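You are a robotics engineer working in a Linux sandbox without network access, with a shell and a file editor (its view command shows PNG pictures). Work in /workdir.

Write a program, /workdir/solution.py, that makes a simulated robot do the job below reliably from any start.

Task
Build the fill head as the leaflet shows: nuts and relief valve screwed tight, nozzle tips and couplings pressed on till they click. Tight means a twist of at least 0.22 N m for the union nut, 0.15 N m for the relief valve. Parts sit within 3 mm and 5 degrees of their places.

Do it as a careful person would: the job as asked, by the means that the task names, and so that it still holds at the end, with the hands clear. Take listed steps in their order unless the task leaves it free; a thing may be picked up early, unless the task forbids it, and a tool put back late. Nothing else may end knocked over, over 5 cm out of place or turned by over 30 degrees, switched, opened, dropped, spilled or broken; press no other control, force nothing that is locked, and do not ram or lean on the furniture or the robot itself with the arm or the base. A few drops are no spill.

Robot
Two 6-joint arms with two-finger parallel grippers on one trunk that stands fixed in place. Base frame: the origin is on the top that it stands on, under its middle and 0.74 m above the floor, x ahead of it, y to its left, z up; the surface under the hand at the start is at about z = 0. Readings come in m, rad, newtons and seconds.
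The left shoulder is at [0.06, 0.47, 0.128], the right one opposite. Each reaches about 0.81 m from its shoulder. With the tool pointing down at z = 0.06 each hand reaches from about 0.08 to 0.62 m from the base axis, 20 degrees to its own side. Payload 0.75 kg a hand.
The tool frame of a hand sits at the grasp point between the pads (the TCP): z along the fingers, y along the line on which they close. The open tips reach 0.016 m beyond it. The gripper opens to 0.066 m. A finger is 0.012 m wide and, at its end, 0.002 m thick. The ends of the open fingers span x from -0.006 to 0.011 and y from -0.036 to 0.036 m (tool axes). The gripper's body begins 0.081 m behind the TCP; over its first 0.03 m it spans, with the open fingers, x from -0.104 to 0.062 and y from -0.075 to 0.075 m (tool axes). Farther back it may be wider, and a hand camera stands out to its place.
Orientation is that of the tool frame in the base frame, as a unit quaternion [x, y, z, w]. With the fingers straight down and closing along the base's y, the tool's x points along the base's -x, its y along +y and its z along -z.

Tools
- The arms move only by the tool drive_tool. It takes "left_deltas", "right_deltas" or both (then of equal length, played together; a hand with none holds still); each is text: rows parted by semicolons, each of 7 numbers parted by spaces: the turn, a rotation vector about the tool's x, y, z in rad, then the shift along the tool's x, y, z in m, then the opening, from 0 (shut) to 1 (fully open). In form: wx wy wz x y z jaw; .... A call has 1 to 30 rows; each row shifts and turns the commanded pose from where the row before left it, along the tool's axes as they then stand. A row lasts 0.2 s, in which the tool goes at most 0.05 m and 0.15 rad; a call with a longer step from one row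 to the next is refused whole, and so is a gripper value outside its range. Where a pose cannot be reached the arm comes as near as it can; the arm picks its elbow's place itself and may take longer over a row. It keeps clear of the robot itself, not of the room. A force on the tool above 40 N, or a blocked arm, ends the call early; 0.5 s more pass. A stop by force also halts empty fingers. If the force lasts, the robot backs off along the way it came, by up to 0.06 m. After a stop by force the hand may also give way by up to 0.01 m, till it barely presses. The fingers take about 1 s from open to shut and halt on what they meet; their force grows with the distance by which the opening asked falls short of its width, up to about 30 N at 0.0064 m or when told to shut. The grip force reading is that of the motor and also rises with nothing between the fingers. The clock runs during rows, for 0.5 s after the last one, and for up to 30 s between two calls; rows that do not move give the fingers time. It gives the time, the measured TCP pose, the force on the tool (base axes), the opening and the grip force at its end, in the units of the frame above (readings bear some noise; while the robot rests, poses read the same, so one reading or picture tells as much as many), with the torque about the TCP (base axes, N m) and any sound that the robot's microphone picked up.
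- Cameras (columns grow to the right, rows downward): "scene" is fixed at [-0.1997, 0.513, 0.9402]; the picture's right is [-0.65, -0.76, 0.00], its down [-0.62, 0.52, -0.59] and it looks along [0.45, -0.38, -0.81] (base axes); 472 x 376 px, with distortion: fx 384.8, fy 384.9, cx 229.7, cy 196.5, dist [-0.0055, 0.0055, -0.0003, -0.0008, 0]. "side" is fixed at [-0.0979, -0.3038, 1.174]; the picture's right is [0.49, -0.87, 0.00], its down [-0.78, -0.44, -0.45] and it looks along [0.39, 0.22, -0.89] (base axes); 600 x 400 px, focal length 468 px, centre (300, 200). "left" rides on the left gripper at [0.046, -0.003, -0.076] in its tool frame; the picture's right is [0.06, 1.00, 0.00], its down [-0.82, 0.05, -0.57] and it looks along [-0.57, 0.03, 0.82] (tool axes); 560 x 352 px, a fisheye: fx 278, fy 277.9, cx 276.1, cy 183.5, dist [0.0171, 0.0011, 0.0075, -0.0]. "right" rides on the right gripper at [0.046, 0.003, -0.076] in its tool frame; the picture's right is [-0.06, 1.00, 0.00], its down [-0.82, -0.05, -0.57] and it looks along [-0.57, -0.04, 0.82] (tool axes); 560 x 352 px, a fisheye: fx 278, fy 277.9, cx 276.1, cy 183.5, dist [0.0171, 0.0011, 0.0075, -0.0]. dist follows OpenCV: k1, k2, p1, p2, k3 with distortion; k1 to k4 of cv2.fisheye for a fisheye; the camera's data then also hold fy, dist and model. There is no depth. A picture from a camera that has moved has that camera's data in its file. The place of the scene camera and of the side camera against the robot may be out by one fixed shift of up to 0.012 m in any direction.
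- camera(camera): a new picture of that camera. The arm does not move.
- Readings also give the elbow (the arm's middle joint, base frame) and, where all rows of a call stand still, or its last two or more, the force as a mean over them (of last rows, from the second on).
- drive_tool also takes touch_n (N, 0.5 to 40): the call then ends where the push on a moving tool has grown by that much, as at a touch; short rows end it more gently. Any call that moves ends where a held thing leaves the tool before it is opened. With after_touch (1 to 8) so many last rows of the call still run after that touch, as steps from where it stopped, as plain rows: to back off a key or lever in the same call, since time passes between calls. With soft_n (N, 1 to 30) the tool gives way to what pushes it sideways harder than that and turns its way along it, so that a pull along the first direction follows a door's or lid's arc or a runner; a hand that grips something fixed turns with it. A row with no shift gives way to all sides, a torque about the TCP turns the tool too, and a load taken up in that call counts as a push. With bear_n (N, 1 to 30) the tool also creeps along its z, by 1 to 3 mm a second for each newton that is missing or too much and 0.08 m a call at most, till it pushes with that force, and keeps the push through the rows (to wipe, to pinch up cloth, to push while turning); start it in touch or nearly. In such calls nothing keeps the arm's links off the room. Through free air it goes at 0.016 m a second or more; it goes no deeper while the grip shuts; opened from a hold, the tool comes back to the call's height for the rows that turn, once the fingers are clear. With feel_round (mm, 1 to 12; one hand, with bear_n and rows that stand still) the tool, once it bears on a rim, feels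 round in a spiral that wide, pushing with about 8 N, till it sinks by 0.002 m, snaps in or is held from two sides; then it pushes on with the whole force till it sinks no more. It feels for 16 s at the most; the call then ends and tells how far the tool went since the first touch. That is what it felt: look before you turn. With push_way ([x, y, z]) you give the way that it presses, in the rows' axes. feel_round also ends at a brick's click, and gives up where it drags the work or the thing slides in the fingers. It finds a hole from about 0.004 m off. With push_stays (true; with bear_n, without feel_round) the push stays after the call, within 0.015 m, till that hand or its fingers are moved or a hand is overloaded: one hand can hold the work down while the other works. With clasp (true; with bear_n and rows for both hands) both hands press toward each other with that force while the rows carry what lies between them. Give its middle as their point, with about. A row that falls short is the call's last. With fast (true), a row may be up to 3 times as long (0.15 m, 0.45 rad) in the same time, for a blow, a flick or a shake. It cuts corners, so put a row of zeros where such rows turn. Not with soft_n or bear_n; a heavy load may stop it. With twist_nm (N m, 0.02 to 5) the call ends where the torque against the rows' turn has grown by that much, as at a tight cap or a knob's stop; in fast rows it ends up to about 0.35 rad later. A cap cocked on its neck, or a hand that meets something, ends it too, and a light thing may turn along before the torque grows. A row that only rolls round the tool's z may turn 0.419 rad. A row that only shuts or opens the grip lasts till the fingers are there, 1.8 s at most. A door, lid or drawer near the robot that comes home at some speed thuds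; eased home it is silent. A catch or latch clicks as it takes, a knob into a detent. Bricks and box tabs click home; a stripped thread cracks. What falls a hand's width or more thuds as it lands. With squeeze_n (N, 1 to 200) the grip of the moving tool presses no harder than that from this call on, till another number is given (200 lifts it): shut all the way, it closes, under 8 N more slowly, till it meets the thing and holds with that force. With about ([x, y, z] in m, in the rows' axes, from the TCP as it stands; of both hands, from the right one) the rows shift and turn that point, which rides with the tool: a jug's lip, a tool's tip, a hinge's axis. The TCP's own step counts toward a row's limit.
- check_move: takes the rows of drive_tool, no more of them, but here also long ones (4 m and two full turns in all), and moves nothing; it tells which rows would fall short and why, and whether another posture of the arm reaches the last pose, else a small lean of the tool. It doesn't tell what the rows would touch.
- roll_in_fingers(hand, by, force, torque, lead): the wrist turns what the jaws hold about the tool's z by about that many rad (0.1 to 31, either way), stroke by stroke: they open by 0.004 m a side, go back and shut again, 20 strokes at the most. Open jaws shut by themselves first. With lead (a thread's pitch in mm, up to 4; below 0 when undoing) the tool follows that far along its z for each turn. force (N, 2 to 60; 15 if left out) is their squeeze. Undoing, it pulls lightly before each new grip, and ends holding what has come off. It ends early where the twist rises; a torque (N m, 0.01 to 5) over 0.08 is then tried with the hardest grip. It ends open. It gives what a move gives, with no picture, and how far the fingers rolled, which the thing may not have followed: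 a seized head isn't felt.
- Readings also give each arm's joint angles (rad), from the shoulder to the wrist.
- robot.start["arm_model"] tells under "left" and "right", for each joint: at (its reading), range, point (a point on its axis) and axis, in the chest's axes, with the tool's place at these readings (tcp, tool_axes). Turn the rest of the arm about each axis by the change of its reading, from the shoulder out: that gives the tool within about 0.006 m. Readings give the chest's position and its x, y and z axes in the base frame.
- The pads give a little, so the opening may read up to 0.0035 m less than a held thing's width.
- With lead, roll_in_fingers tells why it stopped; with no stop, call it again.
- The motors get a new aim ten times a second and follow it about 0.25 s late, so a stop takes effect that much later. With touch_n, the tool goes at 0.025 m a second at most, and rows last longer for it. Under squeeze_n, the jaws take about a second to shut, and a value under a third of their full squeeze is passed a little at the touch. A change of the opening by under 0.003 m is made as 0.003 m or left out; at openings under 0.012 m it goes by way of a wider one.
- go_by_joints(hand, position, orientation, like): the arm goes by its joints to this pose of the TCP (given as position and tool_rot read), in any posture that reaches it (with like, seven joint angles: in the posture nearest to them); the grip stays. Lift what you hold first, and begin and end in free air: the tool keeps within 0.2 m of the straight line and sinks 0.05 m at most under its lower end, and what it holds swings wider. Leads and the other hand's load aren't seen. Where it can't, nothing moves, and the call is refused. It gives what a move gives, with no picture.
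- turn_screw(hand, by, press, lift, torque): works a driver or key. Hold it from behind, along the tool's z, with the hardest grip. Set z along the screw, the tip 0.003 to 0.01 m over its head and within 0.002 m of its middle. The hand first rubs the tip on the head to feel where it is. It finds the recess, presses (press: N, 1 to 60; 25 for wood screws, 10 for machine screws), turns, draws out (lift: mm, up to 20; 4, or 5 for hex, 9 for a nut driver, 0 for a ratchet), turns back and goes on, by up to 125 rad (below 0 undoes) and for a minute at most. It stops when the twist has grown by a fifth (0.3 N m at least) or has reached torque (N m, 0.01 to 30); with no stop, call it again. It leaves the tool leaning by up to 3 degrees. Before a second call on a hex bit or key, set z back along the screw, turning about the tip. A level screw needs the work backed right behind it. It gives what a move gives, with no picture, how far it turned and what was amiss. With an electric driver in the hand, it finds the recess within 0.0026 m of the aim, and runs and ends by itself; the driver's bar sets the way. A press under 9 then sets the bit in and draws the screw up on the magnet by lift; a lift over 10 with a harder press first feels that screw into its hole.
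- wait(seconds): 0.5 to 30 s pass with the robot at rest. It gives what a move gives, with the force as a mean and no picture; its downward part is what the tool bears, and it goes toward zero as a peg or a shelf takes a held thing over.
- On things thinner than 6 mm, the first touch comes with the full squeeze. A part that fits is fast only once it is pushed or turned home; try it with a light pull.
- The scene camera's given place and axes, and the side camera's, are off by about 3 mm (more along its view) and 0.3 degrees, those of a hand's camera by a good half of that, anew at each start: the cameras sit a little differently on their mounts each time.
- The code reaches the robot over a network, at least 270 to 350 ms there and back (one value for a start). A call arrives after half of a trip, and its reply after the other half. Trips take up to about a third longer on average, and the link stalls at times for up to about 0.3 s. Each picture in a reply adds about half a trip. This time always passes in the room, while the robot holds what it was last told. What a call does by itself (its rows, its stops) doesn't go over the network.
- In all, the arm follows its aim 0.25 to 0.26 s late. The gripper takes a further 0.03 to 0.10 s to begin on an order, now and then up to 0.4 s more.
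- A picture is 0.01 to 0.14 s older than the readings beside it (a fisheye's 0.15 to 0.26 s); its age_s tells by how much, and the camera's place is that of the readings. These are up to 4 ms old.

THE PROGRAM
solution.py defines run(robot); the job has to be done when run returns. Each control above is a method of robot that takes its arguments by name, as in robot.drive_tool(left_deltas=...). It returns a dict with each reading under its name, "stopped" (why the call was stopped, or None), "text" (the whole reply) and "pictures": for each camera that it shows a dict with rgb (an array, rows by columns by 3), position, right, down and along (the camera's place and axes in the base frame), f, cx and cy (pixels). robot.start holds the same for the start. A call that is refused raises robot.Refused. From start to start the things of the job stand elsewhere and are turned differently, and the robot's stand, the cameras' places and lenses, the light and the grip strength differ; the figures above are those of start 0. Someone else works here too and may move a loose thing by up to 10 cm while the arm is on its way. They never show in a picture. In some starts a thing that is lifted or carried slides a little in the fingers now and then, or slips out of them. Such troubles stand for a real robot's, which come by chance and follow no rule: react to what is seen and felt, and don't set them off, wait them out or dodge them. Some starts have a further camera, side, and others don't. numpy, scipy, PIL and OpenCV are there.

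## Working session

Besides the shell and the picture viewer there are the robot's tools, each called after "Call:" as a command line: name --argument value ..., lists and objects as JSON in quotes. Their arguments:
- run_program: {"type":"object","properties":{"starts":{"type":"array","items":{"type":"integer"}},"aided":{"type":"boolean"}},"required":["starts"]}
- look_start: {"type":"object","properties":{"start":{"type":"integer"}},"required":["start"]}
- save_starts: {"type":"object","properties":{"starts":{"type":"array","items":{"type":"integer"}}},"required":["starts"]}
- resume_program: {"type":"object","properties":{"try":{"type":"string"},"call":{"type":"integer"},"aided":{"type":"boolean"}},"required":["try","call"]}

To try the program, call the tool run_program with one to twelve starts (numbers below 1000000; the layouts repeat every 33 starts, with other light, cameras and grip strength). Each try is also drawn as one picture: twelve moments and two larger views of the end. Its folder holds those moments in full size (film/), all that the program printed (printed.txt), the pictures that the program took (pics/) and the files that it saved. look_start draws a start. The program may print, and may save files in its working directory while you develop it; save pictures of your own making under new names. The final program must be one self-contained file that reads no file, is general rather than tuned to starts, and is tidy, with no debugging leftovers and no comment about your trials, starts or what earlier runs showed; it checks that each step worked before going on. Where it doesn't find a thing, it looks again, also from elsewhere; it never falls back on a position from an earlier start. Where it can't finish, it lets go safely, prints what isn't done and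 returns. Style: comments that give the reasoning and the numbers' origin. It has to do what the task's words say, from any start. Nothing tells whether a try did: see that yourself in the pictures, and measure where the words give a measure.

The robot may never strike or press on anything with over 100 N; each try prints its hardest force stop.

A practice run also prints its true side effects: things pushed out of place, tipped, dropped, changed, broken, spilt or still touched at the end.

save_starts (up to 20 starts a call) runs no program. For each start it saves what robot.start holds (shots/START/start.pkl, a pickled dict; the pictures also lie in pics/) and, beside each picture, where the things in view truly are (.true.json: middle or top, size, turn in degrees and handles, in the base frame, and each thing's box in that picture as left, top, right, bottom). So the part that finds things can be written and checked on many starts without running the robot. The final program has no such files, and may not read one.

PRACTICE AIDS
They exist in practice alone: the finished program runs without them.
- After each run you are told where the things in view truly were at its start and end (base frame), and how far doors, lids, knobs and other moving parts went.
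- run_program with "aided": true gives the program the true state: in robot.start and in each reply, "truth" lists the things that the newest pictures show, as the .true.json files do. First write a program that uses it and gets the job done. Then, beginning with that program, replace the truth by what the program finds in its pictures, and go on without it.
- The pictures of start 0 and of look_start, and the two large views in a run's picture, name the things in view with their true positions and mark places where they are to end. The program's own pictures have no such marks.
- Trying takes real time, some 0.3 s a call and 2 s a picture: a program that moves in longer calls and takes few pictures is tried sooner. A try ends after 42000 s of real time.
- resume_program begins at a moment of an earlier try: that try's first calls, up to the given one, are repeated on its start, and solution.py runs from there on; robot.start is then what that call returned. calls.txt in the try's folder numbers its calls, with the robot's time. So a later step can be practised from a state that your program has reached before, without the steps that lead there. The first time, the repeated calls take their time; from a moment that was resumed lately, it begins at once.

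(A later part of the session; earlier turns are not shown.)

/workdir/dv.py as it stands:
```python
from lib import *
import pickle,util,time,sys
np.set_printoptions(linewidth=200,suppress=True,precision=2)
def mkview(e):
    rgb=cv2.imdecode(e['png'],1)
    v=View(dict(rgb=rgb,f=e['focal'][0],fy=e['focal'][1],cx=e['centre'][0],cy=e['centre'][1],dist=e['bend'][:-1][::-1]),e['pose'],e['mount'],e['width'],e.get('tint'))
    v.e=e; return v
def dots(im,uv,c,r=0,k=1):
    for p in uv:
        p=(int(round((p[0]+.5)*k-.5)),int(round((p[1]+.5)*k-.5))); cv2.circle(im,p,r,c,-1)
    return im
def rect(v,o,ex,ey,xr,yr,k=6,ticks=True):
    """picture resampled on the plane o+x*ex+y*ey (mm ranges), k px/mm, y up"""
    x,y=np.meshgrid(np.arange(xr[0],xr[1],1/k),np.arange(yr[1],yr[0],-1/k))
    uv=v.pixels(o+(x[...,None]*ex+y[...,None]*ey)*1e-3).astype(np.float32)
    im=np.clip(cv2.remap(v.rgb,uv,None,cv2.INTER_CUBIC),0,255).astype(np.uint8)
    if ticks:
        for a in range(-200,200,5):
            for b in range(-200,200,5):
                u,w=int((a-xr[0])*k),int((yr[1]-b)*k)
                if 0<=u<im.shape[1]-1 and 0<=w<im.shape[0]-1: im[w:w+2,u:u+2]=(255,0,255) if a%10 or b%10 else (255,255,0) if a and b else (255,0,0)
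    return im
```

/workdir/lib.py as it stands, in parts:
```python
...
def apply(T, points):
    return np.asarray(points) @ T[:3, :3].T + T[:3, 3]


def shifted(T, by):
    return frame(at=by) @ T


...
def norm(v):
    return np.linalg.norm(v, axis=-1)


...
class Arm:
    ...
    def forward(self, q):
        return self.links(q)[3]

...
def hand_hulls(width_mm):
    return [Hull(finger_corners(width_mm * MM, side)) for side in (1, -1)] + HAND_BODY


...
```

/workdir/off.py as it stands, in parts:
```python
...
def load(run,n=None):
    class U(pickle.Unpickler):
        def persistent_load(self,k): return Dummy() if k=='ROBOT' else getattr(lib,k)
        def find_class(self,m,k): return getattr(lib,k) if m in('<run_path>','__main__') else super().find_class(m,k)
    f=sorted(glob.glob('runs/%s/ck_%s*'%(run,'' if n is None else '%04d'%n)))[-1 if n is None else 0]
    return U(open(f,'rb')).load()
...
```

```bash
cd /workdir; cat src/60_hands.py src/65_fitting.py x_dev.py x_h.py x_e.py x_base.py
```

```text
# --------------------------------------------------------------------------
# Taking parts up and setting them down.
# --------------------------------------------------------------------------

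FULL_SQUEEZE = 200
# A free hand stays up to 5 mm above its aim. Aimed this far below, it bears with about 12 N.
BEARING = 7.5 * MM


class Hands(Planner):
    def line(self, arm, start, end):
        """The joints along a straight move of the tool; None if some of it is out of reach."""
        move = to_twist(invert(start) @ end)
        count = 1 + int(norm(move[3:]) / (20 * MM) + norm(move[:3]) / 0.2)
        path = [arm.joints_for(start @ from_twist(move * (k + 1) / count)) for k in range(count)]
        return None if any(q is None for q in path) else path

    def glide(self, arm, end, step=12 * MM, **options):
        path = self.line(arm, arm.tool(arm.aim), end)
        if path is None:
            raise Trouble("out of the " + arm.side + " arm's reach")
        return arm.follow(path, step=step, **options)

    def go_to(self, arm, tool):
        q = arm.joints_for(tool)
        if q is None:
            raise Trouble("out of the " + arm.side + " arm's reach")
        self.park(self.other(arm))
        self.travel(arm, q)

    def sight_held(self, arm, view, doubt=0.1):
        """Fit the held part in the picture; the pads leave it free to slide and swing between them.

        doubt is 1 for a new grip. A small part's distance and lean show only weakly, so a slip
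        is believed only if it explains clearly more of the picture.
        """
        kind, camera = arm.held.shape, invert(view.mount)
        fingers = [Body(hull, frame()) for hull in hand_hulls(round(arm.width / MM) + 2)[:2]]
        carry = carry_over(invert(arm.grip) @ frame(at=PAD))
        spreads = doubt ** 2 * spread(0.012, 0.02, 0.012, 1.2 * MM, 0.4 * MM, 1.2 * MM), spread(0.01, 0.15, 0.01, 4 * MM, 0.3 * MM, 4 * MM)
        firm, slid = (Fit(view, camera @ arm.grip, carry @ each @ carry.T,
                          unhidden(kind.edges, arm.grip, fingers, 0.3 * MM), view.lit) for each in spreads)
        if slid.quality > firm.quality + 0.15 and slid.share > 0.55:
            arm.grip = view.mount @ slid.pose
        elif doubt == 1 and firm.share > 0.5:
            arm.grip = view.mount @ firm.pose

    def take(self, part, hold, rise):
        arm, kind, expected = hold.arm, part.shape, part.pose
        arm.jaw = hold.opening / FULL_OPENING
        self.go_to(arm, shifted(hold.tool, rise * Z))
        self.sight_loose(arm, part, 2.5 * MM)
        # The hand follows the part's shift and, if it lies on its side, its turn.
        waists = [apply(pose, kind.waist * Z) for pose in (expected, part.pose)]
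        turn = (heading(part.pose[:3, 2]) - heading(expected[:3, 2])) * (abs(expected[2, 2]) < 0.9)
        tool = frame(rot_z(turn), np.r_[waists[1][:2], waists[0][2]]) @ frame(at=-waists[0]) @ hold.tool
        self.glide(arm, shifted(tool, 4 * MM * Z))
        arm.home_in(shifted(tool, 4 * MM * Z), within=0.8 * MM)
        self.glide(arm, tool, free=False)
        arm.set_jaw(0, squeeze_n=FULL_SQUEEZE)
        if not -4.5 * MM < arm.width - kind.girth < 1.5 * MM:
            raise Trouble("the fingers didn't close on the " + kind.name)
        arm.held, part.state = part, "held"
        arm.grip = invert(arm.tool()) @ tool @ hold.grip
        arm.grip[1, 3] = 0
        self.glide(arm, shifted(tool, rise * Z))
        self.sight_held(arm, arm.look(), 1)

    def over(self, hold, height):
        """The tool's pose that has the held part at this height over where the hold was to put it."""
        grip = hold.arm.grip
        swing = Rotation.align_vectors([grip[:3, 2]], [hold.grip[:3, 2]])[0].as_matrix()
        return shifted(hold.tool @ hold.grip, height * Z) @ invert(frame(swing @ hold.grip[:3, :3], grip[:3, 3]))

    def height(self, hold, q=None):
        """How far the held part's foot is over where the hold was to put it."""
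        return (hold.arm.tool(q) @ hold.arm.grip - hold.tool @ hold.grip)[2, 3]

    def hover(self, hold, height, aside=0):
        """Bring the held part's foot right over its place, by the manifold in the hand's pictures."""
        arm = hold.arm
        self.glide(arm, shifted(self.over(hold, height), aside))
        for _ in range(3):
            self.sight_held(arm, self.sight_manifold(arm))
            tool = shifted(self.over(hold, height), aside)
            miss = norm(arm.miss(tool, arm.grip[:3, 3])[:2])
            arm.home_in(tool, arm.grip[:3, 3])
            if miss < 1.5 * MM:
                break

    def sink(self, hold, height, aside=0):
        """Go down step by step, till the part's foot is at this height (True) or bears on something."""
        arm, top = hold.arm, self.height(hold)
        while (now := self.height(hold)) > height + 1 * MM:
            # Rims come near the start and the end of the way; between them it is quicker.
            stride = np.clip(min(top - now - 20 * MM, now - height - 20 * MM), 0, 25 * MM)
            aim = max(now - BEARING - stride, height - 0.5 * BEARING)
            if not self.glide(arm, shifted(self.over(hold, aim), aside), step=7 * MM, free=False):
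                return False
            if now - self.height(hold) < 0.7 * MM:
                break
        return self.height(hold) < height + 3 * MM

    def gauge(self, arm, seat):
        """How high a part stands over its seat, by a picture from close by."""
        part, view = seat.part, self.sight_manifold(arm)
        pose = self.seat_pose(seat, (part.pose - self.seat_pose(seat))[2, 3])
        near = [b for b in self.bodies([part, *self.plate]) if b.distance(part.middle()[None])[0] < 0.12]
        fit = Fit(view, invert(view.pose) @ pose, spread(0.02, 0.02, 0.01, 0.7 * MM, 0.7 * MM, 3 * MM),
                  unhidden(part.shape.edges, pose, near))
        if fit.share < 0.4:
            raise Trouble("the " + seat.name + " isn't seen on its seat")
        part.pose = view.pose @ fit.pose
        return (part.pose - self.seat_pose(seat))[2, 3]

    def let_go(self, hold, rise):
        arm = hold.arm
        arm.held.pose, arm.held = arm.tool() @ arm.grip, None
        arm.set_jaw(hold.opening)
        self.glide(arm, shifted(arm.tool(), rise * Z))

    def lay_down(self, hold, station):
        arm, part = hold.arm, hold.arm.held
        self.go_to(arm, self.over(hold, station.rise))
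        self.sight_held(arm, self.sight_manifold(arm))
        self.glide(arm, self.over(hold, 4 * MM))
        self.sink(hold, -1 * MM)
        self.let_go(hold, station.rise)
        part.pose, part.state = station.pose, "loose"
        self.sight_loose(arm, part, 4 * MM)

    def insert(self, hold, station):
        """Bring the held part down on its seat, as far as it goes without force."""
        arm, seat = hold.arm, station.seat
        floor = (self.seat_pose(seat) - station.pose)[2, 3]
        self.go_to(arm, self.over(hold, station.rise))
        for attempt in range(7):
            aside = rot_z(attempt * 2.2) @ X * 1.3 * MM * (attempt > 1)
            self.hover(hold, floor + seat.entry + 5 * MM, aside)
            if self.sink(hold, max(floor + seat.rest, 0), aside):
                return
        raise Trouble("the " + seat.name + " doesn't go on")
# --------------------------------------------------------------------------
# Screwing and pressing.
# --------------------------------------------------------------------------

# Spins about a seat: a stroke goes from first to last, and at entry the hand comes and goes.
Swing = namedtuple("Swing", "arm grip first last entry opening")


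class Fitter(Hands):
    def turned(self, seat, grip, spin, height):
        """The tool's pose with this grip on a seat's part, at this spin and this height over the seat."""
        return self.seat_pose(seat, height) @ frame(rot_z(spin)) @ invert(grip)

    def swing(self, seat):
        """The longest clockwise stroke that a hand can make round a seat.

        The palm would meet a tube's top, so a nut is gripped aslant, and the next tubes end the stroke.
        """
        kind, space, swings = seat.kind, Space(self.bodies([seat.part])), []
        opening, spins = kind.girth + 8 * MM, np.radians(np.arange(0, 720, 3))
        for arm, lean in product(self.arms, [0] if kind is VALVE else np.radians([-52, -45, -37, -30, 45, 52])):
            grip = grip_pose(kind, lean)
            grip[0, 3] *= bool(lean)        # straight over a part, the roll joint alone turns it

            def clear(spin, height):
                q = arm.joints_for(self.turned(seat, grip, spin, height), False)
                return q is not None and space.gap(arm, q, opening) > 3.5 * MM

            free = np.tile([clear(spin, 0) and clear(spin, seat.rest) for spin in spins[:len(spins) // 2]], 2)
            labels, count = label(free)
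            for run in (spins[labels == k + 1] for k in range(count)):
                inside_out = sorted(run, key=lambda spin: abs(spin - run.mean()))
                entry = next((spin for spin in inside_out
                              if all(clear(spin, h) for h in np.linspace(0, seat.entry + 10 * MM, 5))), None)
                if entry is not None:
                    swings.append(Swing(arm, grip, run[-1], run[0], entry, opening))
        if not swings:
            raise Trouble("no hand can turn the " + seat.name)
        return max(swings, key=lambda swing: swing.first - swing.last)

    def stroke(self, seat, swing, end, height, shut, row=0.13, **options):
        """Swing the hand round the seat to this spin, gripping or open, by this angle a row. Gives the angle."""
        arm, middle = swing.arm, (swing.first + swing.last) / 2

        def spin():
            return middle + wrap(heading((arm.tool(arm.aim) @ swing.grip)[:3, 0]) - middle)

        start = spin()
        path = [arm.joints_for(self.turned(seat, swing.grip, each, height))
                for each in np.linspace(start, end, 2 + int(abs(end - start) / row))[1:]]
        arm.jaw = 0 if shut else swing.opening / FULL_OPENING
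        arm.follow([q for q in path if q is not None], free=not shut, squeeze_n=FULL_SQUEEZE, **options)
        return start - spin()

    def screw(self, seat):
        """Turn the part stroke by stroke until it is down on its seat and resists with its twist and more."""
        swing = self.swing(seat)
        arm, height = swing.arm, seat.rest
        above = self.turned(seat, swing.grip, swing.entry, seat.entry + 10 * MM)
        arm.jaw = swing.opening / FULL_OPENING
        self.go_to(arm, above)
        for level in (height + 15 * MM, height):
            self.sight_manifold(arm)
            self.glide(arm, self.turned(seat, swing.grip, swing.entry, level))
        turned, seen_at, stops = 0, -np.inf, 0
        try:
            # Both threads take three turns and a bit; five leave room for slipping.
            while stops < 2:
                self.stroke(seat, swing, swing.first, height, False)
                if turned - seen_at > 2 or stops:
                    height, seen_at = np.clip(self.gauge(arm, seat), 0, seat.rest), turned
                if turned > 5 * 2 * np.pi:
                    raise Trouble("the " + seat.name + " doesn't get tight")
                # After a stop at speed the hand swings back and may loosen the part, so the last stroke creeps.
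                turned += self.stroke(seat, swing, swing.last, height - 1 * MM, True, 0.025 if stops else 0.13,
                                      twist_nm=seat.twist + 0.12)
                stops = stops + 1 if "torque" in (arm.reply["stopped"] or "") else 0
        finally:
            self.stroke(seat, swing, swing.entry, height, False)
            height = self.gauge(arm, seat)
            self.glide(arm, above)
        if height > 1.5 * MM:
            raise Trouble("the " + seat.name + " is stuck above its seat")
import pickle, time, os, glob, traceback
np.set_printoptions(linewidth=200, suppress=True, precision=1)
LOG, MOVES, TR = [], [], open('trace.txt', 'w', buffering=1)
def tr(*a): print(*a, file=TR)
def keep(view, arm, tag, **more):
    LOG.append(dict(tag=tag, side=arm.side, png=cv2.imencode('.png', view.rgb.astype(np.uint8))[1], pose=view.pose, mount=view.mount,
                    width=arm.width, focal=view.focal, centre=view.centre, bend=view.bend, q=arm.q, n=arm.robot.n, tint=getattr(arm, 'table_tint', None),
                    kind=arm.held and arm.held.shape.name, grip=getattr(arm, 'grip', None), fits=[], **more))
    view.entry = LOG[-1]; view.index = len(LOG) - 1
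class Proxy:
    def __init__(self, robot, n=0): self.r, self.n, self.start, self.Refused = robot, n, robot.start, robot.Refused
    def __getattr__(self, name):
        f = getattr(self.r, name)
        def call(**k):
            self.n += 1
            return f(**k)
        return call
def checkpoint(cell, tag):
    names = {id(v): k for k, v in globals().items() if isinstance(v, (type, Turned, Box, Hull)) or type(v).__name__ == 'Kind'}
    class P(pickle.Pickler):
        def persistent_id(self, o): return 'ROBOT' if isinstance(o, Proxy) else names.get(id(o))
    with open('ck_%04d_%s.pkl' % (cell.robot.n, tag), 'wb') as f: P(f).dump(cell)
    tr('=== checkpoint', cell.robot.n, tag)
def restore(robot, run, n):
    robot.n = n
    class U(pickle.Unpickler):
        def persistent_load(self, k): return robot if k == 'ROBOT' else globals()[k]
    c = U(open(glob.glob('/workdir/runs/%s/ck_%04d_*' % (run, n))[0], 'rb')).load()
    c.__class__ = globals().get('Job', Fitter)
    if not hasattr(c, 'seats'): c.seats = leaflet_steps()
    for s, new in zip(c.seats, leaflet_steps()): s.__dict__.update({k: v for k, v in new.__dict__.items() if k not in ('part', 'done')})
    for a in c.arms: a.jaw_sent = a.jaw
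    return c
def dump(cell):
    pickle.dump(dict(log=LOG, manifold=cell.manifold, moves=MOVES), open('log.pkl', 'wb'))
def extra(r):
    return ' '.join(l for l in r['text'].split('\n') if not l.startswith(('t:', 'left_', 'right_', 'chest', 'left joints', 'right joints')))[:700]
_send = Arm.send
def _logged_send(self, commands, **k):
    q0, c0 = self.q, self.command; ok = _send(self, commands, **k); t = self.tool()[:3, 3]
    MOVES.append(dict(side=self.side, q0=q0, c0=c0, q=self.q, c=self.command, aim=self.aim, d=self.direction, n=self.robot.n, F=self.force, w=self.width, ok=ok))
    tr('  %d %.0fs %s' % (self.robot.n, self.reply['t'], self.side[0]), np.round(t * 1e3).astype(int), 'off', (t - self.tool(self.aim)[:3, 3]) * 1e3, 'w%.1f g%.0f F' % (self.width * 1e3, self.grip_force), np.round(self.force).astype(int), 'Mz %.2f' % self.reply[self.side + '_moment'][2], extra(self.reply))
    return ok
Arm.send = _logged_send
_look = Arm.look
def _logged_look(self):
    v = _look(self); keep(v, self, ''); return v
Arm.look = _logged_look
_fit = Fit.__init__
def _logged_fit(self, view, *a, **k):
    _fit(self, view, *a, **k)
    import sys; who = sys._getframe(1).f_code.co_qualname.replace('.<locals>.<genexpr>', '').split('.')[-1]
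    if hasattr(view, 'entry'):
        view.entry['fits'].append((who, getattr(self, 'samples', None), self.guess, self.pose))
        if Fit.quiet is not None: return Fit.quiet.append(self)
        d = view.pose[:3, :3] @ (self.pose - self.guess)[:3]
        tr('    v%d %s n%d sh%.2f q%.2f' % (view.index, who, self.matched, self.share, self.quality), 'd', d[:, 3] * 1e3, 'ax', np.degrees(d[:, 2]))
Fit.__init__ = _logged_fit
_held = Hands.sight_held
def _logged_held(self, arm, view, *a):
    g = arm.grip.copy(); Fit.quiet = []; _held(self, arm, view, *a); f = Fit.quiet; Fit.quiet = None
    pad = apply(invert(g), PAD)
    tr('    v%d held n%d q%.2f/%.2f' % (view.index, f[0].matched, f[0].quality, f[1].quality), *(['pad', (apply(arm.grip, pad) - PAD) * 1e3, 'lean %.1f' % np.degrees(to_twist(arm.grip @ invert(g))[1])] if (g != arm.grip).any() else []), 'SLID' * int(f[1].quality > f[0].quality + 0.15))
Hands.sight_held = _logged_held; Fit.quiet = None

_gauge = Hands.gauge
def _logged_gauge(self, arm, seat, *a):
    h = _gauge(self, arm, seat, *a); p = seat.part.pose
    tr('GAUGE', seat.name, (p - self.seat_pose(seat))[:3, 3] * 1e3, 'ax', np.degrees(p[:2, 2])); return h
Hands.gauge = _logged_gauge
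def observe(cell, arm, p, az, tilt, d):
    cell.travel(arm, cell.viewpoint(arm, p, az, tilt, d)); return cell.sight_manifold(arm)
def measure(cell, arm, part, shift=1.0, height=3.0, lean=0.03):
    view = cell.sight_manifold(arm); near = [b for b in cell.bodies([part] + cell.plate[:9]) if b.distance(part.middle()[None])[0] < 0.12]
    fit = Fit(view, invert(view.pose) @ part.pose, spread(lean, lean, 0.01, shift * MM, shift * MM, height * MM), unhidden(part.shape.edges, part.pose, near))
    p = view.pose @ fit.pose; tr('MEASURE', part.shape.name, (p - cell.manifold)[:3, 3] * 1e3, 'ax', np.degrees(p[:2, 2]), 'sig', np.sqrt(np.diag(fit.covariance))[3:] * 1e3, 'share %.2f' % fit.share)
    return p
def coax(cell, arm, at, rise=0.04):
    sp = cell.space(arm); o = [(strain(q), T) for az in SPINS if (q := arm.joints_for(T := frame(tool_turn(az, 0), at))) is not None]
    return min(o, key=lambda x: x[0])[1]
def rollit(cell, arm, **k):
    r = cell.robot.roll_in_fingers(hand=arm.side, **k); arm.read(r); tr('ROLL', k, cell.robot.n, r['t'], arm.tool()[:3, 3] * 1e3, 'q6 %.2f' % arm.q[5], 'w %.1f' % (arm.width * 1e3), arm.force, r[arm.side + '_moment'], r['stopped'], '|', extra(r)); arm.jaw = arm.width / FULL_OPENING; arm.synchronise()
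def rolltorque(arm):
    return (arm.tool()[:3, 2] @ arm.reply[arm.side + '_moment'])
def lean_of(h): return round(np.degrees(np.arctan2(h.grip[0, 2], -h.grip[2, 2])))
def xfill(cell, seat, part=None):
    while True:
        cand = [part] if part else sorted([p for p in cell.parts if p.shape is seat.kind and p.state != 'fitted'], key=lambda p: norm(p.middle() - cell.seat_pose(seat)[:3, 3]))
        part, way = next((p, w) for p in cand if (w := cell.way(p, seat))); leg = way[0]
        tr('LEG', seat.name, len(way), leg.take.arm.side, lean_of(leg.take), '%.1f %.1f' % (leg.take.cost, leg.give.cost), 'q', np.round(leg.take.arm.joints_for(leg.give.tool), 2).tolist())
        cell.take(part, leg.take, leg.start.rise)
        if not leg.goal.seat: cell.lay_down(leg.give, leg.goal); continue
        cell.insert(leg.give, leg.goal); tr('height %.1f' % (1e3 * cell.height(leg.give)))
        if leg.goal.seat is seat: return part, leg
        cell.let_go(leg.give, leg.goal.rise); part.pose = leg.goal.pose
def xdone(cell, seat, part, leg):
    arm = leg.give.arm; part.pose, part.state, seat.part, arm.held = arm.tool() @ arm.grip, 'fitted', part, None
    arm.set_jaw(leg.give.opening)
    try: cell.gauge(arm, seat)
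    except Trouble as e: tr('TROUBLE', e)
    cell.glide(arm, shifted(arm.tool(), leg.goal.rise * Z))
def xreport(cell, arm, seat, tag):
    T = arm.tool(); A = arm.tool(arm.aim); w = Rotation.from_matrix(T[:3, :3] @ A[:3, :3].T).as_rotvec()
    m = np.array(arm.reply[arm.side + '_moment']); r = T[:3, 3] - cell.seat_pose(seat)[:3, 3]
    tr('   >>', tag, 'turn err', np.degrees(w), 'pad off', (apply(T, PAD) - apply(A, PAD)) * 1e3, 'Mv %.2f' % (m + np.cross(r, arm.force))[2], 'roll %.2f' % rolltorque(arm), 'g%.0f w%.1f' % (arm.grip_force, arm.width * 1e3))
def xarc(cell, sw, seat, a, b, h0, h1):
    n = 2 + int(abs(a - b) / 0.13)
    return [sw.arm.joints_for(cell.turned(seat, sw.grip, s, h)) for s, h in np.linspace((a, h0), (b, h1), n)[1:]]

def xfill2(cell, seat):
    for k in range(4):
        try: return xfill(cell, seat)
        except Trouble as e:
            tr('TROUBLE', e)
            for a in cell.arms:
                if a.held: raise
                a.jaw = 1
            cell.parts = [p for p in cell.parts if p.state == 'fitted']; n = len(cell.parts); cell.floor = 0
            views = []
            for arm in cell.arms:
                for q in cell.survey_postures(arm):
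                    cell.travel(arm, q); views.append(cell.sight_manifold(arm))
                cell.park(arm)
            P = cell.parts; cell.parts = []; cell.plate += P; cell.take_stock(views); cell.plate = cell.plate[:9]
            cell.parts = P + [p for p in cell.parts if p.shape is not TUBE]
            for p in cell.parts[n:]: tr('  found', p.shape.name, p.middle() * 1e3)
def run(robot):
    robot = Proxy(robot); cell = restore(robot, '033_start0', 773); L, R = cell.arms; arm = R
    rng = np.random.default_rng(1); out = []
    base = Space([Body(shape, frame(at=(R.shoulder + R.state[R.BASE]) * [1, 1, 0])) for shape in (ARM_BASE, BASE_BOX)]); base.FAR = 0.08; base.floor = -1
    pole = Space([Body(POLE, frame())]); pole.FAR = 0.08; pole.floor = -1; table = Space([Body(POLE, frame(at=(5, 5, 0)))])
    n = [0, 0]
    while min(n) < 110:
        k = int(n[1] < n[0]); c = (R.shoulder * [1, 1, 0], np.zeros(3))[k]
        at = c + rot_z(rng.uniform(-2, 2)) @ X * rng.uniform(0.08, 0.3) + rng.uniform(0.015, 0.06) * Z
        T = frame(tool_turn(rng.uniform(-4, 4), rng.uniform(-0.75, 1.0)), at); q = arm.joints_for(T, False)
        if q is None or table.hand_gap(T, 0.04) < 0.003: continue
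        g = [s.gap(arm, q, 0.04) for s in (base, pole)]
        if not 0.002 < g[k] < 0.05 or g[1 - k] < 0.06: continue
        n[k] += 1
        up = raised(arm, q, 0.15, 0); Q = list(np.linspace(arm.command, up, 16)) + list(np.linspace(up, q, 8)[1:]); P = [arm.forward(x) for x in Q]
        text = ';'.join(' '.join('%.6f' % v for v in (*to_twist(invert(a) @ b), 0.6)) for a, b in zip(P, P[1:]))
        try: r = robot.check_move(right_deltas=text)['text']
        except robot.Refused as e: r = 'REFUSED ' + str(e)
        pts = apply(invert(T), (base, pole)[k].points)
        out.append((k, g[k], q, T, [h.gap(pts, 0.08) for h in hand_hulls(40)], r))
    pickle.dump(out, open('probe.pkl', 'wb'))
def run(robot):
    robot = Proxy(robot); cell = Hands(robot); L, R = cell.arms
    try:
        for arm in cell.arms: arm.synchronise()
        cell.park(R)
        for arm in cell.arms:
            cell.calibrate(arm); cell.park(arm)
        cell.survey(); checkpoint(cell, 'survey'); print(robot.n, cell.manifold[:3, 3] * 1e3)
        for i, p in enumerate(cell.parts): print(i, p.shape.name, p.middle() * 1e3, round(np.degrees(heading(p.pose[:3, 2]))), round(getattr(p, 'clarity', 0), 2), round(p.shade, 2))
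    finally:
        dump(cell)
```

View /workdir/start0/pics/000_side.png

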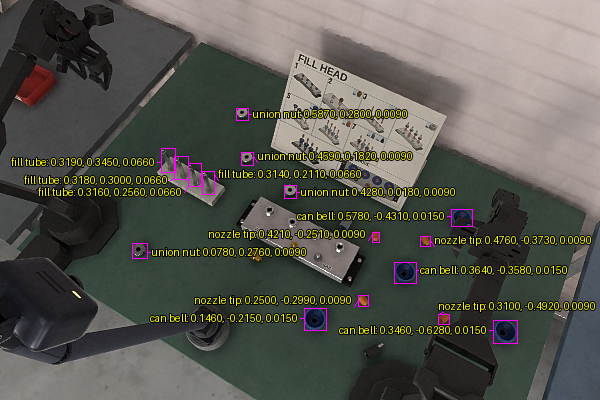

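```bash
cd /workdir; cat t11.py off.py sv.py tt.sh build.sh; ls runs | tail -30; ls shots | head -50 | tr '\n' ' '; df -h /workdir | tail -1; free -m
```

```text
from off import *
import re
from scipy.optimize import differential_evolution
O=[o for o in pickle.load(open('runs/035_start0/probe.pkl','rb')) if o[0]==0]
c=load('033_start0',773); R=c.arms[1]
def rows(t):
    m=re.search(r'short: row ([0-9, ]+)\(',t); return [int(x) for x in m.group(1).split(',')] if m else []
print(sorted({max(rows(o[5]),default=0) for o in O}))
print([o[5] for o in O if rows(o[5])][:3])
y=np.array([max(rows(o[5]),default=0)==23 for o in O]); print(y.sum(),len(y))
base=R.shoulder*[1,1,0]
F=[R.forward(o[2]) for o in O]
for o,T,l in sorted(zip(O,F,y),key=lambda x:x[0][1])[:75]:
    p=[apply(T,z*Z)-base for z in (0,-0.09,-0.2)]
    print('%d%s%s'%(o[1]*1e3,'FFrmcdw'[np.argmin(o[4])],'!' if l else ' '),*['%d,%d'%(norm(x[:2])*1e3,x[2]*1e3) for x in p],'az%d'%np.degrees(heading(p[1])),end=' | ')
# offline: restore a checkpoint without a robot
from dv import *
import lib,glob
class Dummy: n=0
def load(run,n=None):
    class U(pickle.Unpickler):
        def persistent_load(self,k): return Dummy() if k=='ROBOT' else getattr(lib,k)
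        def find_class(self,m,k): return getattr(lib,k) if m in('<run_path>','__main__') else super().find_class(m,k)
    f=sorted(glob.glob('runs/%s/ck_%s*'%(run,'' if n is None else '%04d'%n)))[-1 if n is None else 0]
    return U(open(f,'rb')).load()
def sh(c,st):
    t=time.time(); o=[]
    for arm in c.arms:
        o.append(arm.side[0]+': '+' '.join('%d(%.1f,az%d)'%(round(np.degrees(l)),h.cost,np.degrees(heading(h.tool[:3,2]+1e-3*-h.tool[:3,0]))) for l in sorted(LEANS) if (h:=st.hold(arm,l))))
    print('   ',*o,'%.1fs'%(time.time()-t))
def lean_of(h): return round(np.degrees(np.arctan2(h.grip[0,2],-h.grip[2,2])))
def ws(way): return 'NONE' if not way else ' > '.join('%s%d(%.1f+%.1f)%s'%(l.take.arm.side[0],lean_of(l.take),l.take.cost,l.give.cost,'' if l is way[-1] else '@'+(l.goal.seat.name[-1] if l.goal.seat else '%.2f,%.2f'%tuple(l.goal.pose[:2,3]))) for l in way)
def dry(c,skip=0):
    if not hasattr(c,'seats'): c.seats=leaflet_steps()
    for seat in c.seats[skip:]:
        t=time.time(); cand=[p for p in c.parts if p.shape is seat.kind and p.state!='fitted']
        if seat.kind is COUPLING: cand=[(max if 'grey' in seat.name else min)(cand,key=lambda p:p.shade)]
        W=[(p,c.way(p,seat)) for p in cand]; ok=[x for x in W if x[1]]
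        p,w=min(ok,key=lambda x:sum(l.cost+3 for l in x[1])) if ok else W[0]
        print(seat.name,ws(w),'| others',[len(w) if w else 0 for _,w in W],'%.1fs'%(time.time()-t))
        p.pose,p.state,seat.part=c.seat_pose(seat),'fitted',p
# usage: sv.py run "indices" "(x0,x1,y0,y1,k)" [who] -> v/m.png of the logged views
from dv import *
L=pickle.load(open('runs/'+sys.argv[1]+'/log.pkl','rb'))['log']; idx=eval(sys.argv[2]) if len(sys.argv)>2 else range(len(L))
x0,x1,y0,y1,k=eval(sys.argv[3]) if len(sys.argv)>3 else (80,480,0,260,1); ims=[]; who=sys.argv[4] if len(sys.argv)>4 else ''
for i in idx:
    e=L[i]; im=cv2.resize(cv2.imdecode(e['png'],1),None,fx=k,fy=k,interpolation=cv2.INTER_CUBIC)
    for w,S,*_ in e.get('fits',[]):
        if S is not None and who in w: dots(im,S[S[:,2]>0,:2],(0,255,0),0+(k>1.6),k); dots(im,S[S[:,2]==0,:2],(255,0,0),0+(k>1.6),k)
    im=np.ascontiguousarray(im[int(y0*k):int(y1*k),int(x0*k):int(x1*k)]); cv2.putText(im,'%d %s'%(i,e['tag']),(3,14),0,.5,(255,255,0),1); ims.append(im)
util.save('m',util.grid(ims,min(len(ims),max(1,1650//ims[0].shape[1]))))
#!/bin/bash
# tt.sh RUN [from-call] [to-call]: compact trace
awk -v a=${2:-0} -v b=${3:-99999} '/^  [0-9]/{n=$1} n>=a && n<=b' /workdir/runs/$1/trace.txt | sed -E 's/ +/ /g; s/\[ /[/g; s/ Mz [-0-9.]+//; s/sight_manifold/M/' | cut -c1-${W:-150}
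#!/bin/bash
# usage: build.sh [experiment.py]  -> solution.py (src + experiment) and lib.py (src only)
cd /workdir
python - "$@" <<'PY'
import glob,sys
t="\n\n".join(open(f).read().strip("\n")+"\n" for f in sorted(glob.glob("src/*.py")))
open("lib.py","w").write(t)
for f in sys.argv[1:]: t+="\n\n"+open(f).read()
open("solution.py","w").write(t)
PY
python -m py_compile solution.py
009_start0
009_start1
009_start2
009_start3
010_start0
011_start0
012_start0
013_start0
014_start0
015_start0
016_start0
017_start0
018_start0
019_start0
020_start0
021_start0
022_start0
023_start0
024_start0
025_start0
026_start0
027_start0
028_start0
029_start0
030_start0
031_start0
032_start0
033_start0
034_start0
035_start0
0 1 10 11 12 13 14 15 16 17 18 19 2 20 21 22 23 24 25 26 27 28 29 3 30 31 32 33 34 35 36 37 38 39 4 5 6 7 8 9 /dev/vda        252G  2.3G   79G   3% /
               total        used        free      shared  buff/cache   available
Mem:            3984         335        3519          13         352        3649
Swap:              0           0           0
```

```bash
cd /workdir; sed -i 's/default=0)==23/default=0)==22/' t11.py; ./build.sh; python t11.py
```

```text
[0, 22]
["right hand would fall short: row 22 (row 22: the arm would meet the robot's body; short by 0.012 m and 0.0 rad; no clear posture reaches the last pose from here; it does with the tool turned by [-0.14, 0.227, 0.035] rad about the base axes)", "right hand would fall short: row 19, 20, 21, 22 (row 19: the arm would meet the robot's body; short by 0.004 m and 0.0 rad; no clear posture reaches the last pose from here)", "right hand would fall short: row 22 (row 22: the arm would meet the robot's body; short by 0.012 m and 0.0 rad; no clear posture reaches the last pose from here; it does with the tool turned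 by [0.262, -0.052, 0.017] rad about the base axes)"]
45 110
2F! 121,32 148,106 195,197 az82 | 2F! 132,33 128,122 126,230 az-94 | 3r! 148,45 128,127 117,226 az-14 | 4r! 138,19 137,101 147,202 az67 | 4r! 158,40 131,120 111,218 az71 | 4F! 112,54 155,133 207,229 az28 | 4F! 140,29 134,119 128,229 az-93 | 5w! 152,42 125,126 96,230 az-14 | 6r! 142,31 145,103 174,190 az61 | 6r! 137,46 124,134 112,241 az68 | 6F! 131,24 141,113 154,222 az-38 | 7F! 153,17 141,105 129,212 az12 | 7w  269,48 200,103 118,171 az-33 | 9w  261,49 194,105 118,173 az98 | 9r! 168,18 158,105 151,211 az-60 | 9F! 142,27 139,115 138,222 az-54 | 10r! 157,20 153,108 151,215 az-25 | 10F! 128,38 146,126 168,233 az-42 | 10w! 155,46 130,131 103,236 az-113 | 11d! 177,36 167,114 172,209 az-119 | 11r! 161,33 150,115 149,215 az-70 | 12F! 124,57 151,141 186,243 az80 | 12F! 129,51 166,130 214,227 az63 | 15F! 129,52 175,128 233,221 az79 | 16r! 155,57 145,145 134,253 az50 | 16r! 222,19 180,81 152,157 az-100 | 16d! 171,56 147,140 121,244 az67 | 17F  144,21 171,106 204,211 az-13 | 17r! 154,50 140,137 125,243 az61 | 18r! 172,44 166,121 175,215 az25 | 19r! 145,45 151,129 167,233 az21 | 20d  235,17 207,100 175,202 az62 | 20r  190,32 178,119 167,225 az14 | 21d  180,44 162,131 141,237 az-35 | 21r  199,41 168,116 145,208 az-34 | 21c  167,29 156,119 143,228 az114 | 22r  214,20 183,95 157,187 az-91 | 22F! 153,35 181,106 228,194 az-116 | 22F! 158,30 158,120 159,229 az57 | 22r  193,20 183,95 190,187 az-74 | 22d! 145,59 140,149 133,258 az82 | 23w  180,61 146,143 106,244 az-9 | 23c  178,53 149,138 114,242 az-95 | 23r  188,28 179,116 170,223 az-52 | 23w  290,49 222,106 143,176 az-65 | 24F! 144,56 146,134 166,230 az79 | 24r! 162,46 151,135 139,244 az17 | 24r  190,25 185,114 179,224 az-93 | 25d  154,36 186,118 227,218 az-18 | 25F  160,13 204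,86 263,174 az-60 | 25r! 166,27 163,117 160,227 az110 | 25r! 163,45 157,134 150,244 az57 | 26r  209,33 187,109 175,203 az-19 | 26r! 165,33 161,123 156,232 az-92 | 26r  157,44 168,117 201,205 az-60 | 26r! 170,49 154,137 135,244 az111 | 27F! 153,21 176,94 219,183 az-26 | 27r  175,25 179,112 187,219 az61 | 27r  190,60 172,140 160,239 az-28 | 28r  186,20 187,98 201,195 az22 | 29d  212,54 205,144 197,253 az5 | 29r! 169,31 166,121 162,231 az-85 | 29r  172,28 178,114 190,219 az-60 | 29F! 166,51 156,136 151,239 az-51 | 29m! 168,53 155,142 140,250 az3 | 29r! 164,48 180,104 229,172 az34 | 30r! 166,46 163,136 159,246 az-111 | 30d  193,17 204,106 218,215 az19 | 30F  153,39 162,129 174,238 az-63 | 30F! 166,29 169,119 174,228 az-46 | 30d  256,55 226,139 191,242 az60 | 31r  194,17 197,106 201,216 az112 | 32r  192,19 190,108 188,218 az101 | 32r  190,57 171,143 150,248 az-87 | 33r  188,42 182,131 176,241 az-109 | 
```

```bash
cd /workdir; cat > t12.py <<'E'
from off import *
import re
from scipy.optimize import differential_evolution
O=[o for o in pickle.load(open('runs/035_start0/probe.pkl','rb')) if o[0]==0]
c=load('033_start0',773); R=c.arms[1]
y=np.array(['short: row' in o[5] for o in O]); print(y.sum(),len(y))
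base=R.shoulder*[1,1,0]
F=np.array([shifted(R.forward(o[2]),-base) for o in O])
def dens(h):
    C=h.corners; s=np.linspace(0,1,5)[:,None,None,None]
    return (C[:,None]*s+C*(1-s)).reshape(-1,3)
H=hand_hulls(40)
def pts(idx): return np.array([apply(T,np.vstack([dens(H[i]) for i in idx])) for T in F])
def fit(name,f,b):
    def loss(p):
        g=f(p)*1e3; m=np.where(y,g,-g); return np.sum(np.log1p(np.exp(np.clip(m,-30,30)/1.5)))
    r=differential_evolution(loss,b,seed=0,maxiter=60,popsize=12,tol=1e-3); g=f(r.x)
    print(name,np.round(r.x*1e3),'loss %.1f'%r.fun,'wrong',((g<0)!=y).sum(),'max refused %.1f'%(g[y].max()*1e3),'min ok %.1f'%(g[~y].min()*1e3))
for idx in ([0,1,2,3,4,5,6],[0,1,2,3,6]):
    P=pts(idx)[:,::3]; r=norm(P[...,:2])
    fit('cyl',lambda p:(np.hypot(np.maximum(r-p[0],0),np.maximum(P[...,2]-p[1],0))).min(1)-p[2],[(0,.12),(0,.2),(0,.15)])
    fit('box',lambda p:(np.sqrt(np.maximum(abs(P[...,0])-p[0],0)**2+np.maximum(abs(P[...,1])-p[3],0)**2+np.maximum(P[...,2]-p[1],0)**2)).min(1)-p[2],[(0,.12),(0,.2),(0,.15),(0,.12)])
def sph(p):
    out=[]
    for k in range(2):
        x,yy,z,rad=p[2+4*k:6+4*k]
        for s in(1,-1):
            Q=F[:,:3,:3]@[x,s*yy,z]+F[:,:3,3]
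            out.append(np.hypot(np.maximum(norm(Q[:,:2])-p[0],0),np.maximum(Q[:,2]-p[1],0))-rad)
    return np.min(out,0)
fit('sph',sph,[(0,.12),(0,.2)]+[(-.1,.05),(0,.08),(-.2,.02),(0,.2)]*2)
E
time python t12.py
```

```text
45 110
cyl [119.  76.   4.] loss 14.5 wrong 4 max refused -0.5 min ok -3.7
box [110.  84.   2. 111.] loss 36.7 wrong 16 max refused 2.6 min ok -1.8
cyl [119.  75.   4.] loss 14.1 wrong 3 max refused -0.6 min ok -3.8
box [  5.  45. 113.   0.] loss 28.4 wrong 9 max refused 5.9 min ok -11.7
sph [ 120.   92.    5.   46. -133.   27.   -1.   19.  -48.   33.] loss 9.4 wrong 1 max refused -1.1 min ok -10.2
real	0m11.161s
user	0m12.087s
sys	0m0.055s
```

```bash
cd /workdir; cat > t13.py <<'E'
import pickle,json,glob,numpy as np
for s in range(33):
    st=pickle.load(open(f'shots/{s}/start.pkl','rb'))
    sh=[np.add(st['arm_model'][k]['point'][1],st['chest position']) for k in('left','right')]
    T={}
    for f in glob.glob(f'shots/{s}/pics/*.true.json')+glob.glob(f'shots/{s}/*.true.json'):
        j=json.load(open(f)); j=j if isinstance(j,list) else j.get('things',j)
        for t in j:
            p=t.get('middle') or t.get('top'); T[(t['name'],round(p[0],2),round(p[1],2))]=p
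    d=sorted((round(1e3*min(np.linalg.norm(np.array(p[:2])-x[:2]) for x in sh)),k[0][:9],int(p[0]*1e3),int(p[1]*1e3)) for k,p in T.items())
    print(s,np.round(sh[0]*1e3).astype(int),len(d),d[:2],'pole',min(int(1e3*np.linalg.norm(p[:2])) for p in T.values()))
E
python t13.py
```

```text
Traceback (most recent call last):
  File "/workdir/t13.py", line 9, in <module>
    p=t.get('middle') or t.get('top'); T[(t['name'],round(p[0],2),round(p[1],2))]=p
                                                          ~^^^
TypeError: 'NoneType' object is not subscriptable
```

```bash
cd /workdir; f=$(ls shots/0/pics/*side.true.json); head -c 700 $f; sed -i "s/p=t.get('middle') or t.get('top');/p=next(t[k] for k in t if k.startswith(('mid','top','cent','pos')));/" t13.py; python t13.py
```

```text
{"time_s": 0.0, "things": [{"name": "fill tube", "centre": [0.319, 0.345, 0.066], "size": [0.021, 0.021, 0.112], "yaw": -92.0, "tilt": 0, "foot_top_z": [0.01, 0.122], "box": [161, 148, 175, 172]}, {"name": "can bell", "centre": [0.364, -0.358, 0.015], "size": [0.052, 0.052, 0.03], "yaw": 137.0, "tilt": 0, "foot_top_z": [0.0, 0.03], "box": [394, 262, 416, 283]}, {"name": "fill tube", "centre": [0.318, 0.3, 0.066], "size": [0.021, 0.021, 0.112], "yaw": -92.0, "tilt": 0, "foot_top_z": [0.01, 0.122], "box": [174, 156, 188, 179]}, {"name": "can bell", "centre": [0.578, -0.431, 0.015], "size": [0.052, 0.052, 0.03], "yaw": -54.0, "tilt": 0, "foot_top_z": [0.0, 0.03], "box": [451, 209, 472, 226]}, {0 [ 60 470 128] 16 [(195, 'union nut', 78, 276), (251, 'nozzle ti', 310, -492)] pole 259
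1 [ 60 470 128] 16 [(143, 'nozzle ti', 202, -456), (190, 'nozzle ti', 94, -283)] pole 227
2 [ 60 470 128] 16 [(179, 'can bell', 232, -421), (198, 'can bell', 254, -508)] pole 219
3 [ 60 470 128] 16 [(221, 'fill tube', 271, 404), (258, 'fill tube', 297, 367)] pole 129
4 [ 60 470 128] 16 [(162, 'union nut', 221, 485), (230, 'union nut', 233, 319)] pole 80
5 [ 60 470 128] 16 [(149, 'union nut', 167, 367), (153, 'can bell', 91, -320)] pole 183
6 [ 60 470 128] 16 [(160, 'nozzle ti', 213, -516), (225, 'can bell', 280, -424)] pole 154
7 [ 60 470 128] 16 [(249, 'union nut', 180, 252), (271, 'nozzle ti', 179, -226)] pole 172
8 [ 60 470 128] 16 [(164, 'union nut', 213, 412), (184, 'can bell', 202, -353)] pole 216
9 [ 60 470 128] 16 [(176, 'nozzle ti', 235, -492), (198, 'can bell', 246, -402)] pole 194
10 [ 60 470 128] 16 [(213, 'union nut', 223, 333), (262, 'union nut', 322, 475)] pole 231
11 [ 60 470 128] 16 [(224, 'can bell', 261, -372), (260, 'nozzle ti', 269, -315)] pole 141
12 [ 60 470 128] 16 [(181, 'union nut', 220, 386), (232, 'can bell', 38, -239)] pole 88
13 [ 60 470 128] 16 [(155, 'nozzle ti', 215, -476), (157, 'union nut', 210, 423)] pole 205
14 [ 60 470 128] 16 [(199, 'nozzle ti', 258, -484), (258, 'union nut', 298, 370)] pole 101
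15 [ 60 470 128] 16 [(169, 'can bell', 97, -305), (188, 'union nut', 58, 282)] pole 137
16 [ 60 470 128] 16 [(179, 'nozzle ti', 182, -339), (243, 'nozzle ti', 295, -532)] pole 179
17 [ 60 470 128] 16 [(193, 'union nut', 249, 430), (194, 'can bell', 97, -279)] pole 156
18 [ 60 470 128] 16 [(152, 'nozzle ti', 212, -458), (182, 'can bell', 84, -289)] pole 255
19 [ 60 470 128] 16 [(127, 'union nut', 121, 359), (175, 'can bell', 227, -418)] pole 183
20 [ 60 470 128] 16 [(159, 'nozzle ti', 179, -365), (204, 'union nut', 152, 288)] pole 135
21 [ 60 470 128] 16 [(142, 'nozzle ti', 160, -369), (159, 'can bell', 219, -462)] pole 203
22 [ 60 470 128] 16 [(159, 'can bell', 115, -321), (208, 'union nut', 268, 469)] pole 211
23 [ 60 470 128] 16 [(171, 'can bell', 180, -348), (203, 'union nut', -29, 287)] pole 114
24 [ 60 470 128] 16 [(199, 'can bell', 257, -500), (224, 'can bell', 180, -281)] pole 146
25 [ 60 470 128] 16 [(141, 'union nut', 159, 369), (160, 'can bell', 152, -339)] pole 122
26 [ 60 470 128] 16 [(154, 'can bell', 94, -320), (202, 'union nut', 260, 441)] pole 172
27 [ 60 470 128] 16 [(191, 'can bell', 159, -307), (197, 'nozzle ti', 249, -414)] pole 163
28 [ 60 470 128] 16 [(155, 'can bell', 118, -326), (173, 'union nut', 122, 309)] pole 113
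29 [ 60 470 128] 16 [(187, 'can bell', 216, -367), (206, 'can bell', 235, -579)] pole 220
30 [ 60 470 128] 16 [(159, 'can bell', 212, -425), (162, 'union nut', 222, 472)] pole 136
31 [ 60 470 128] 16 [(213, 'nozzle ti', 143, -274), (213, 'nozzle ti', 268, -423)] pole 158
32 [ 60 470 128] 16 [(216, 'union nut', 274, 443), (266, 'can bell', 326, -474)] pole 206
```

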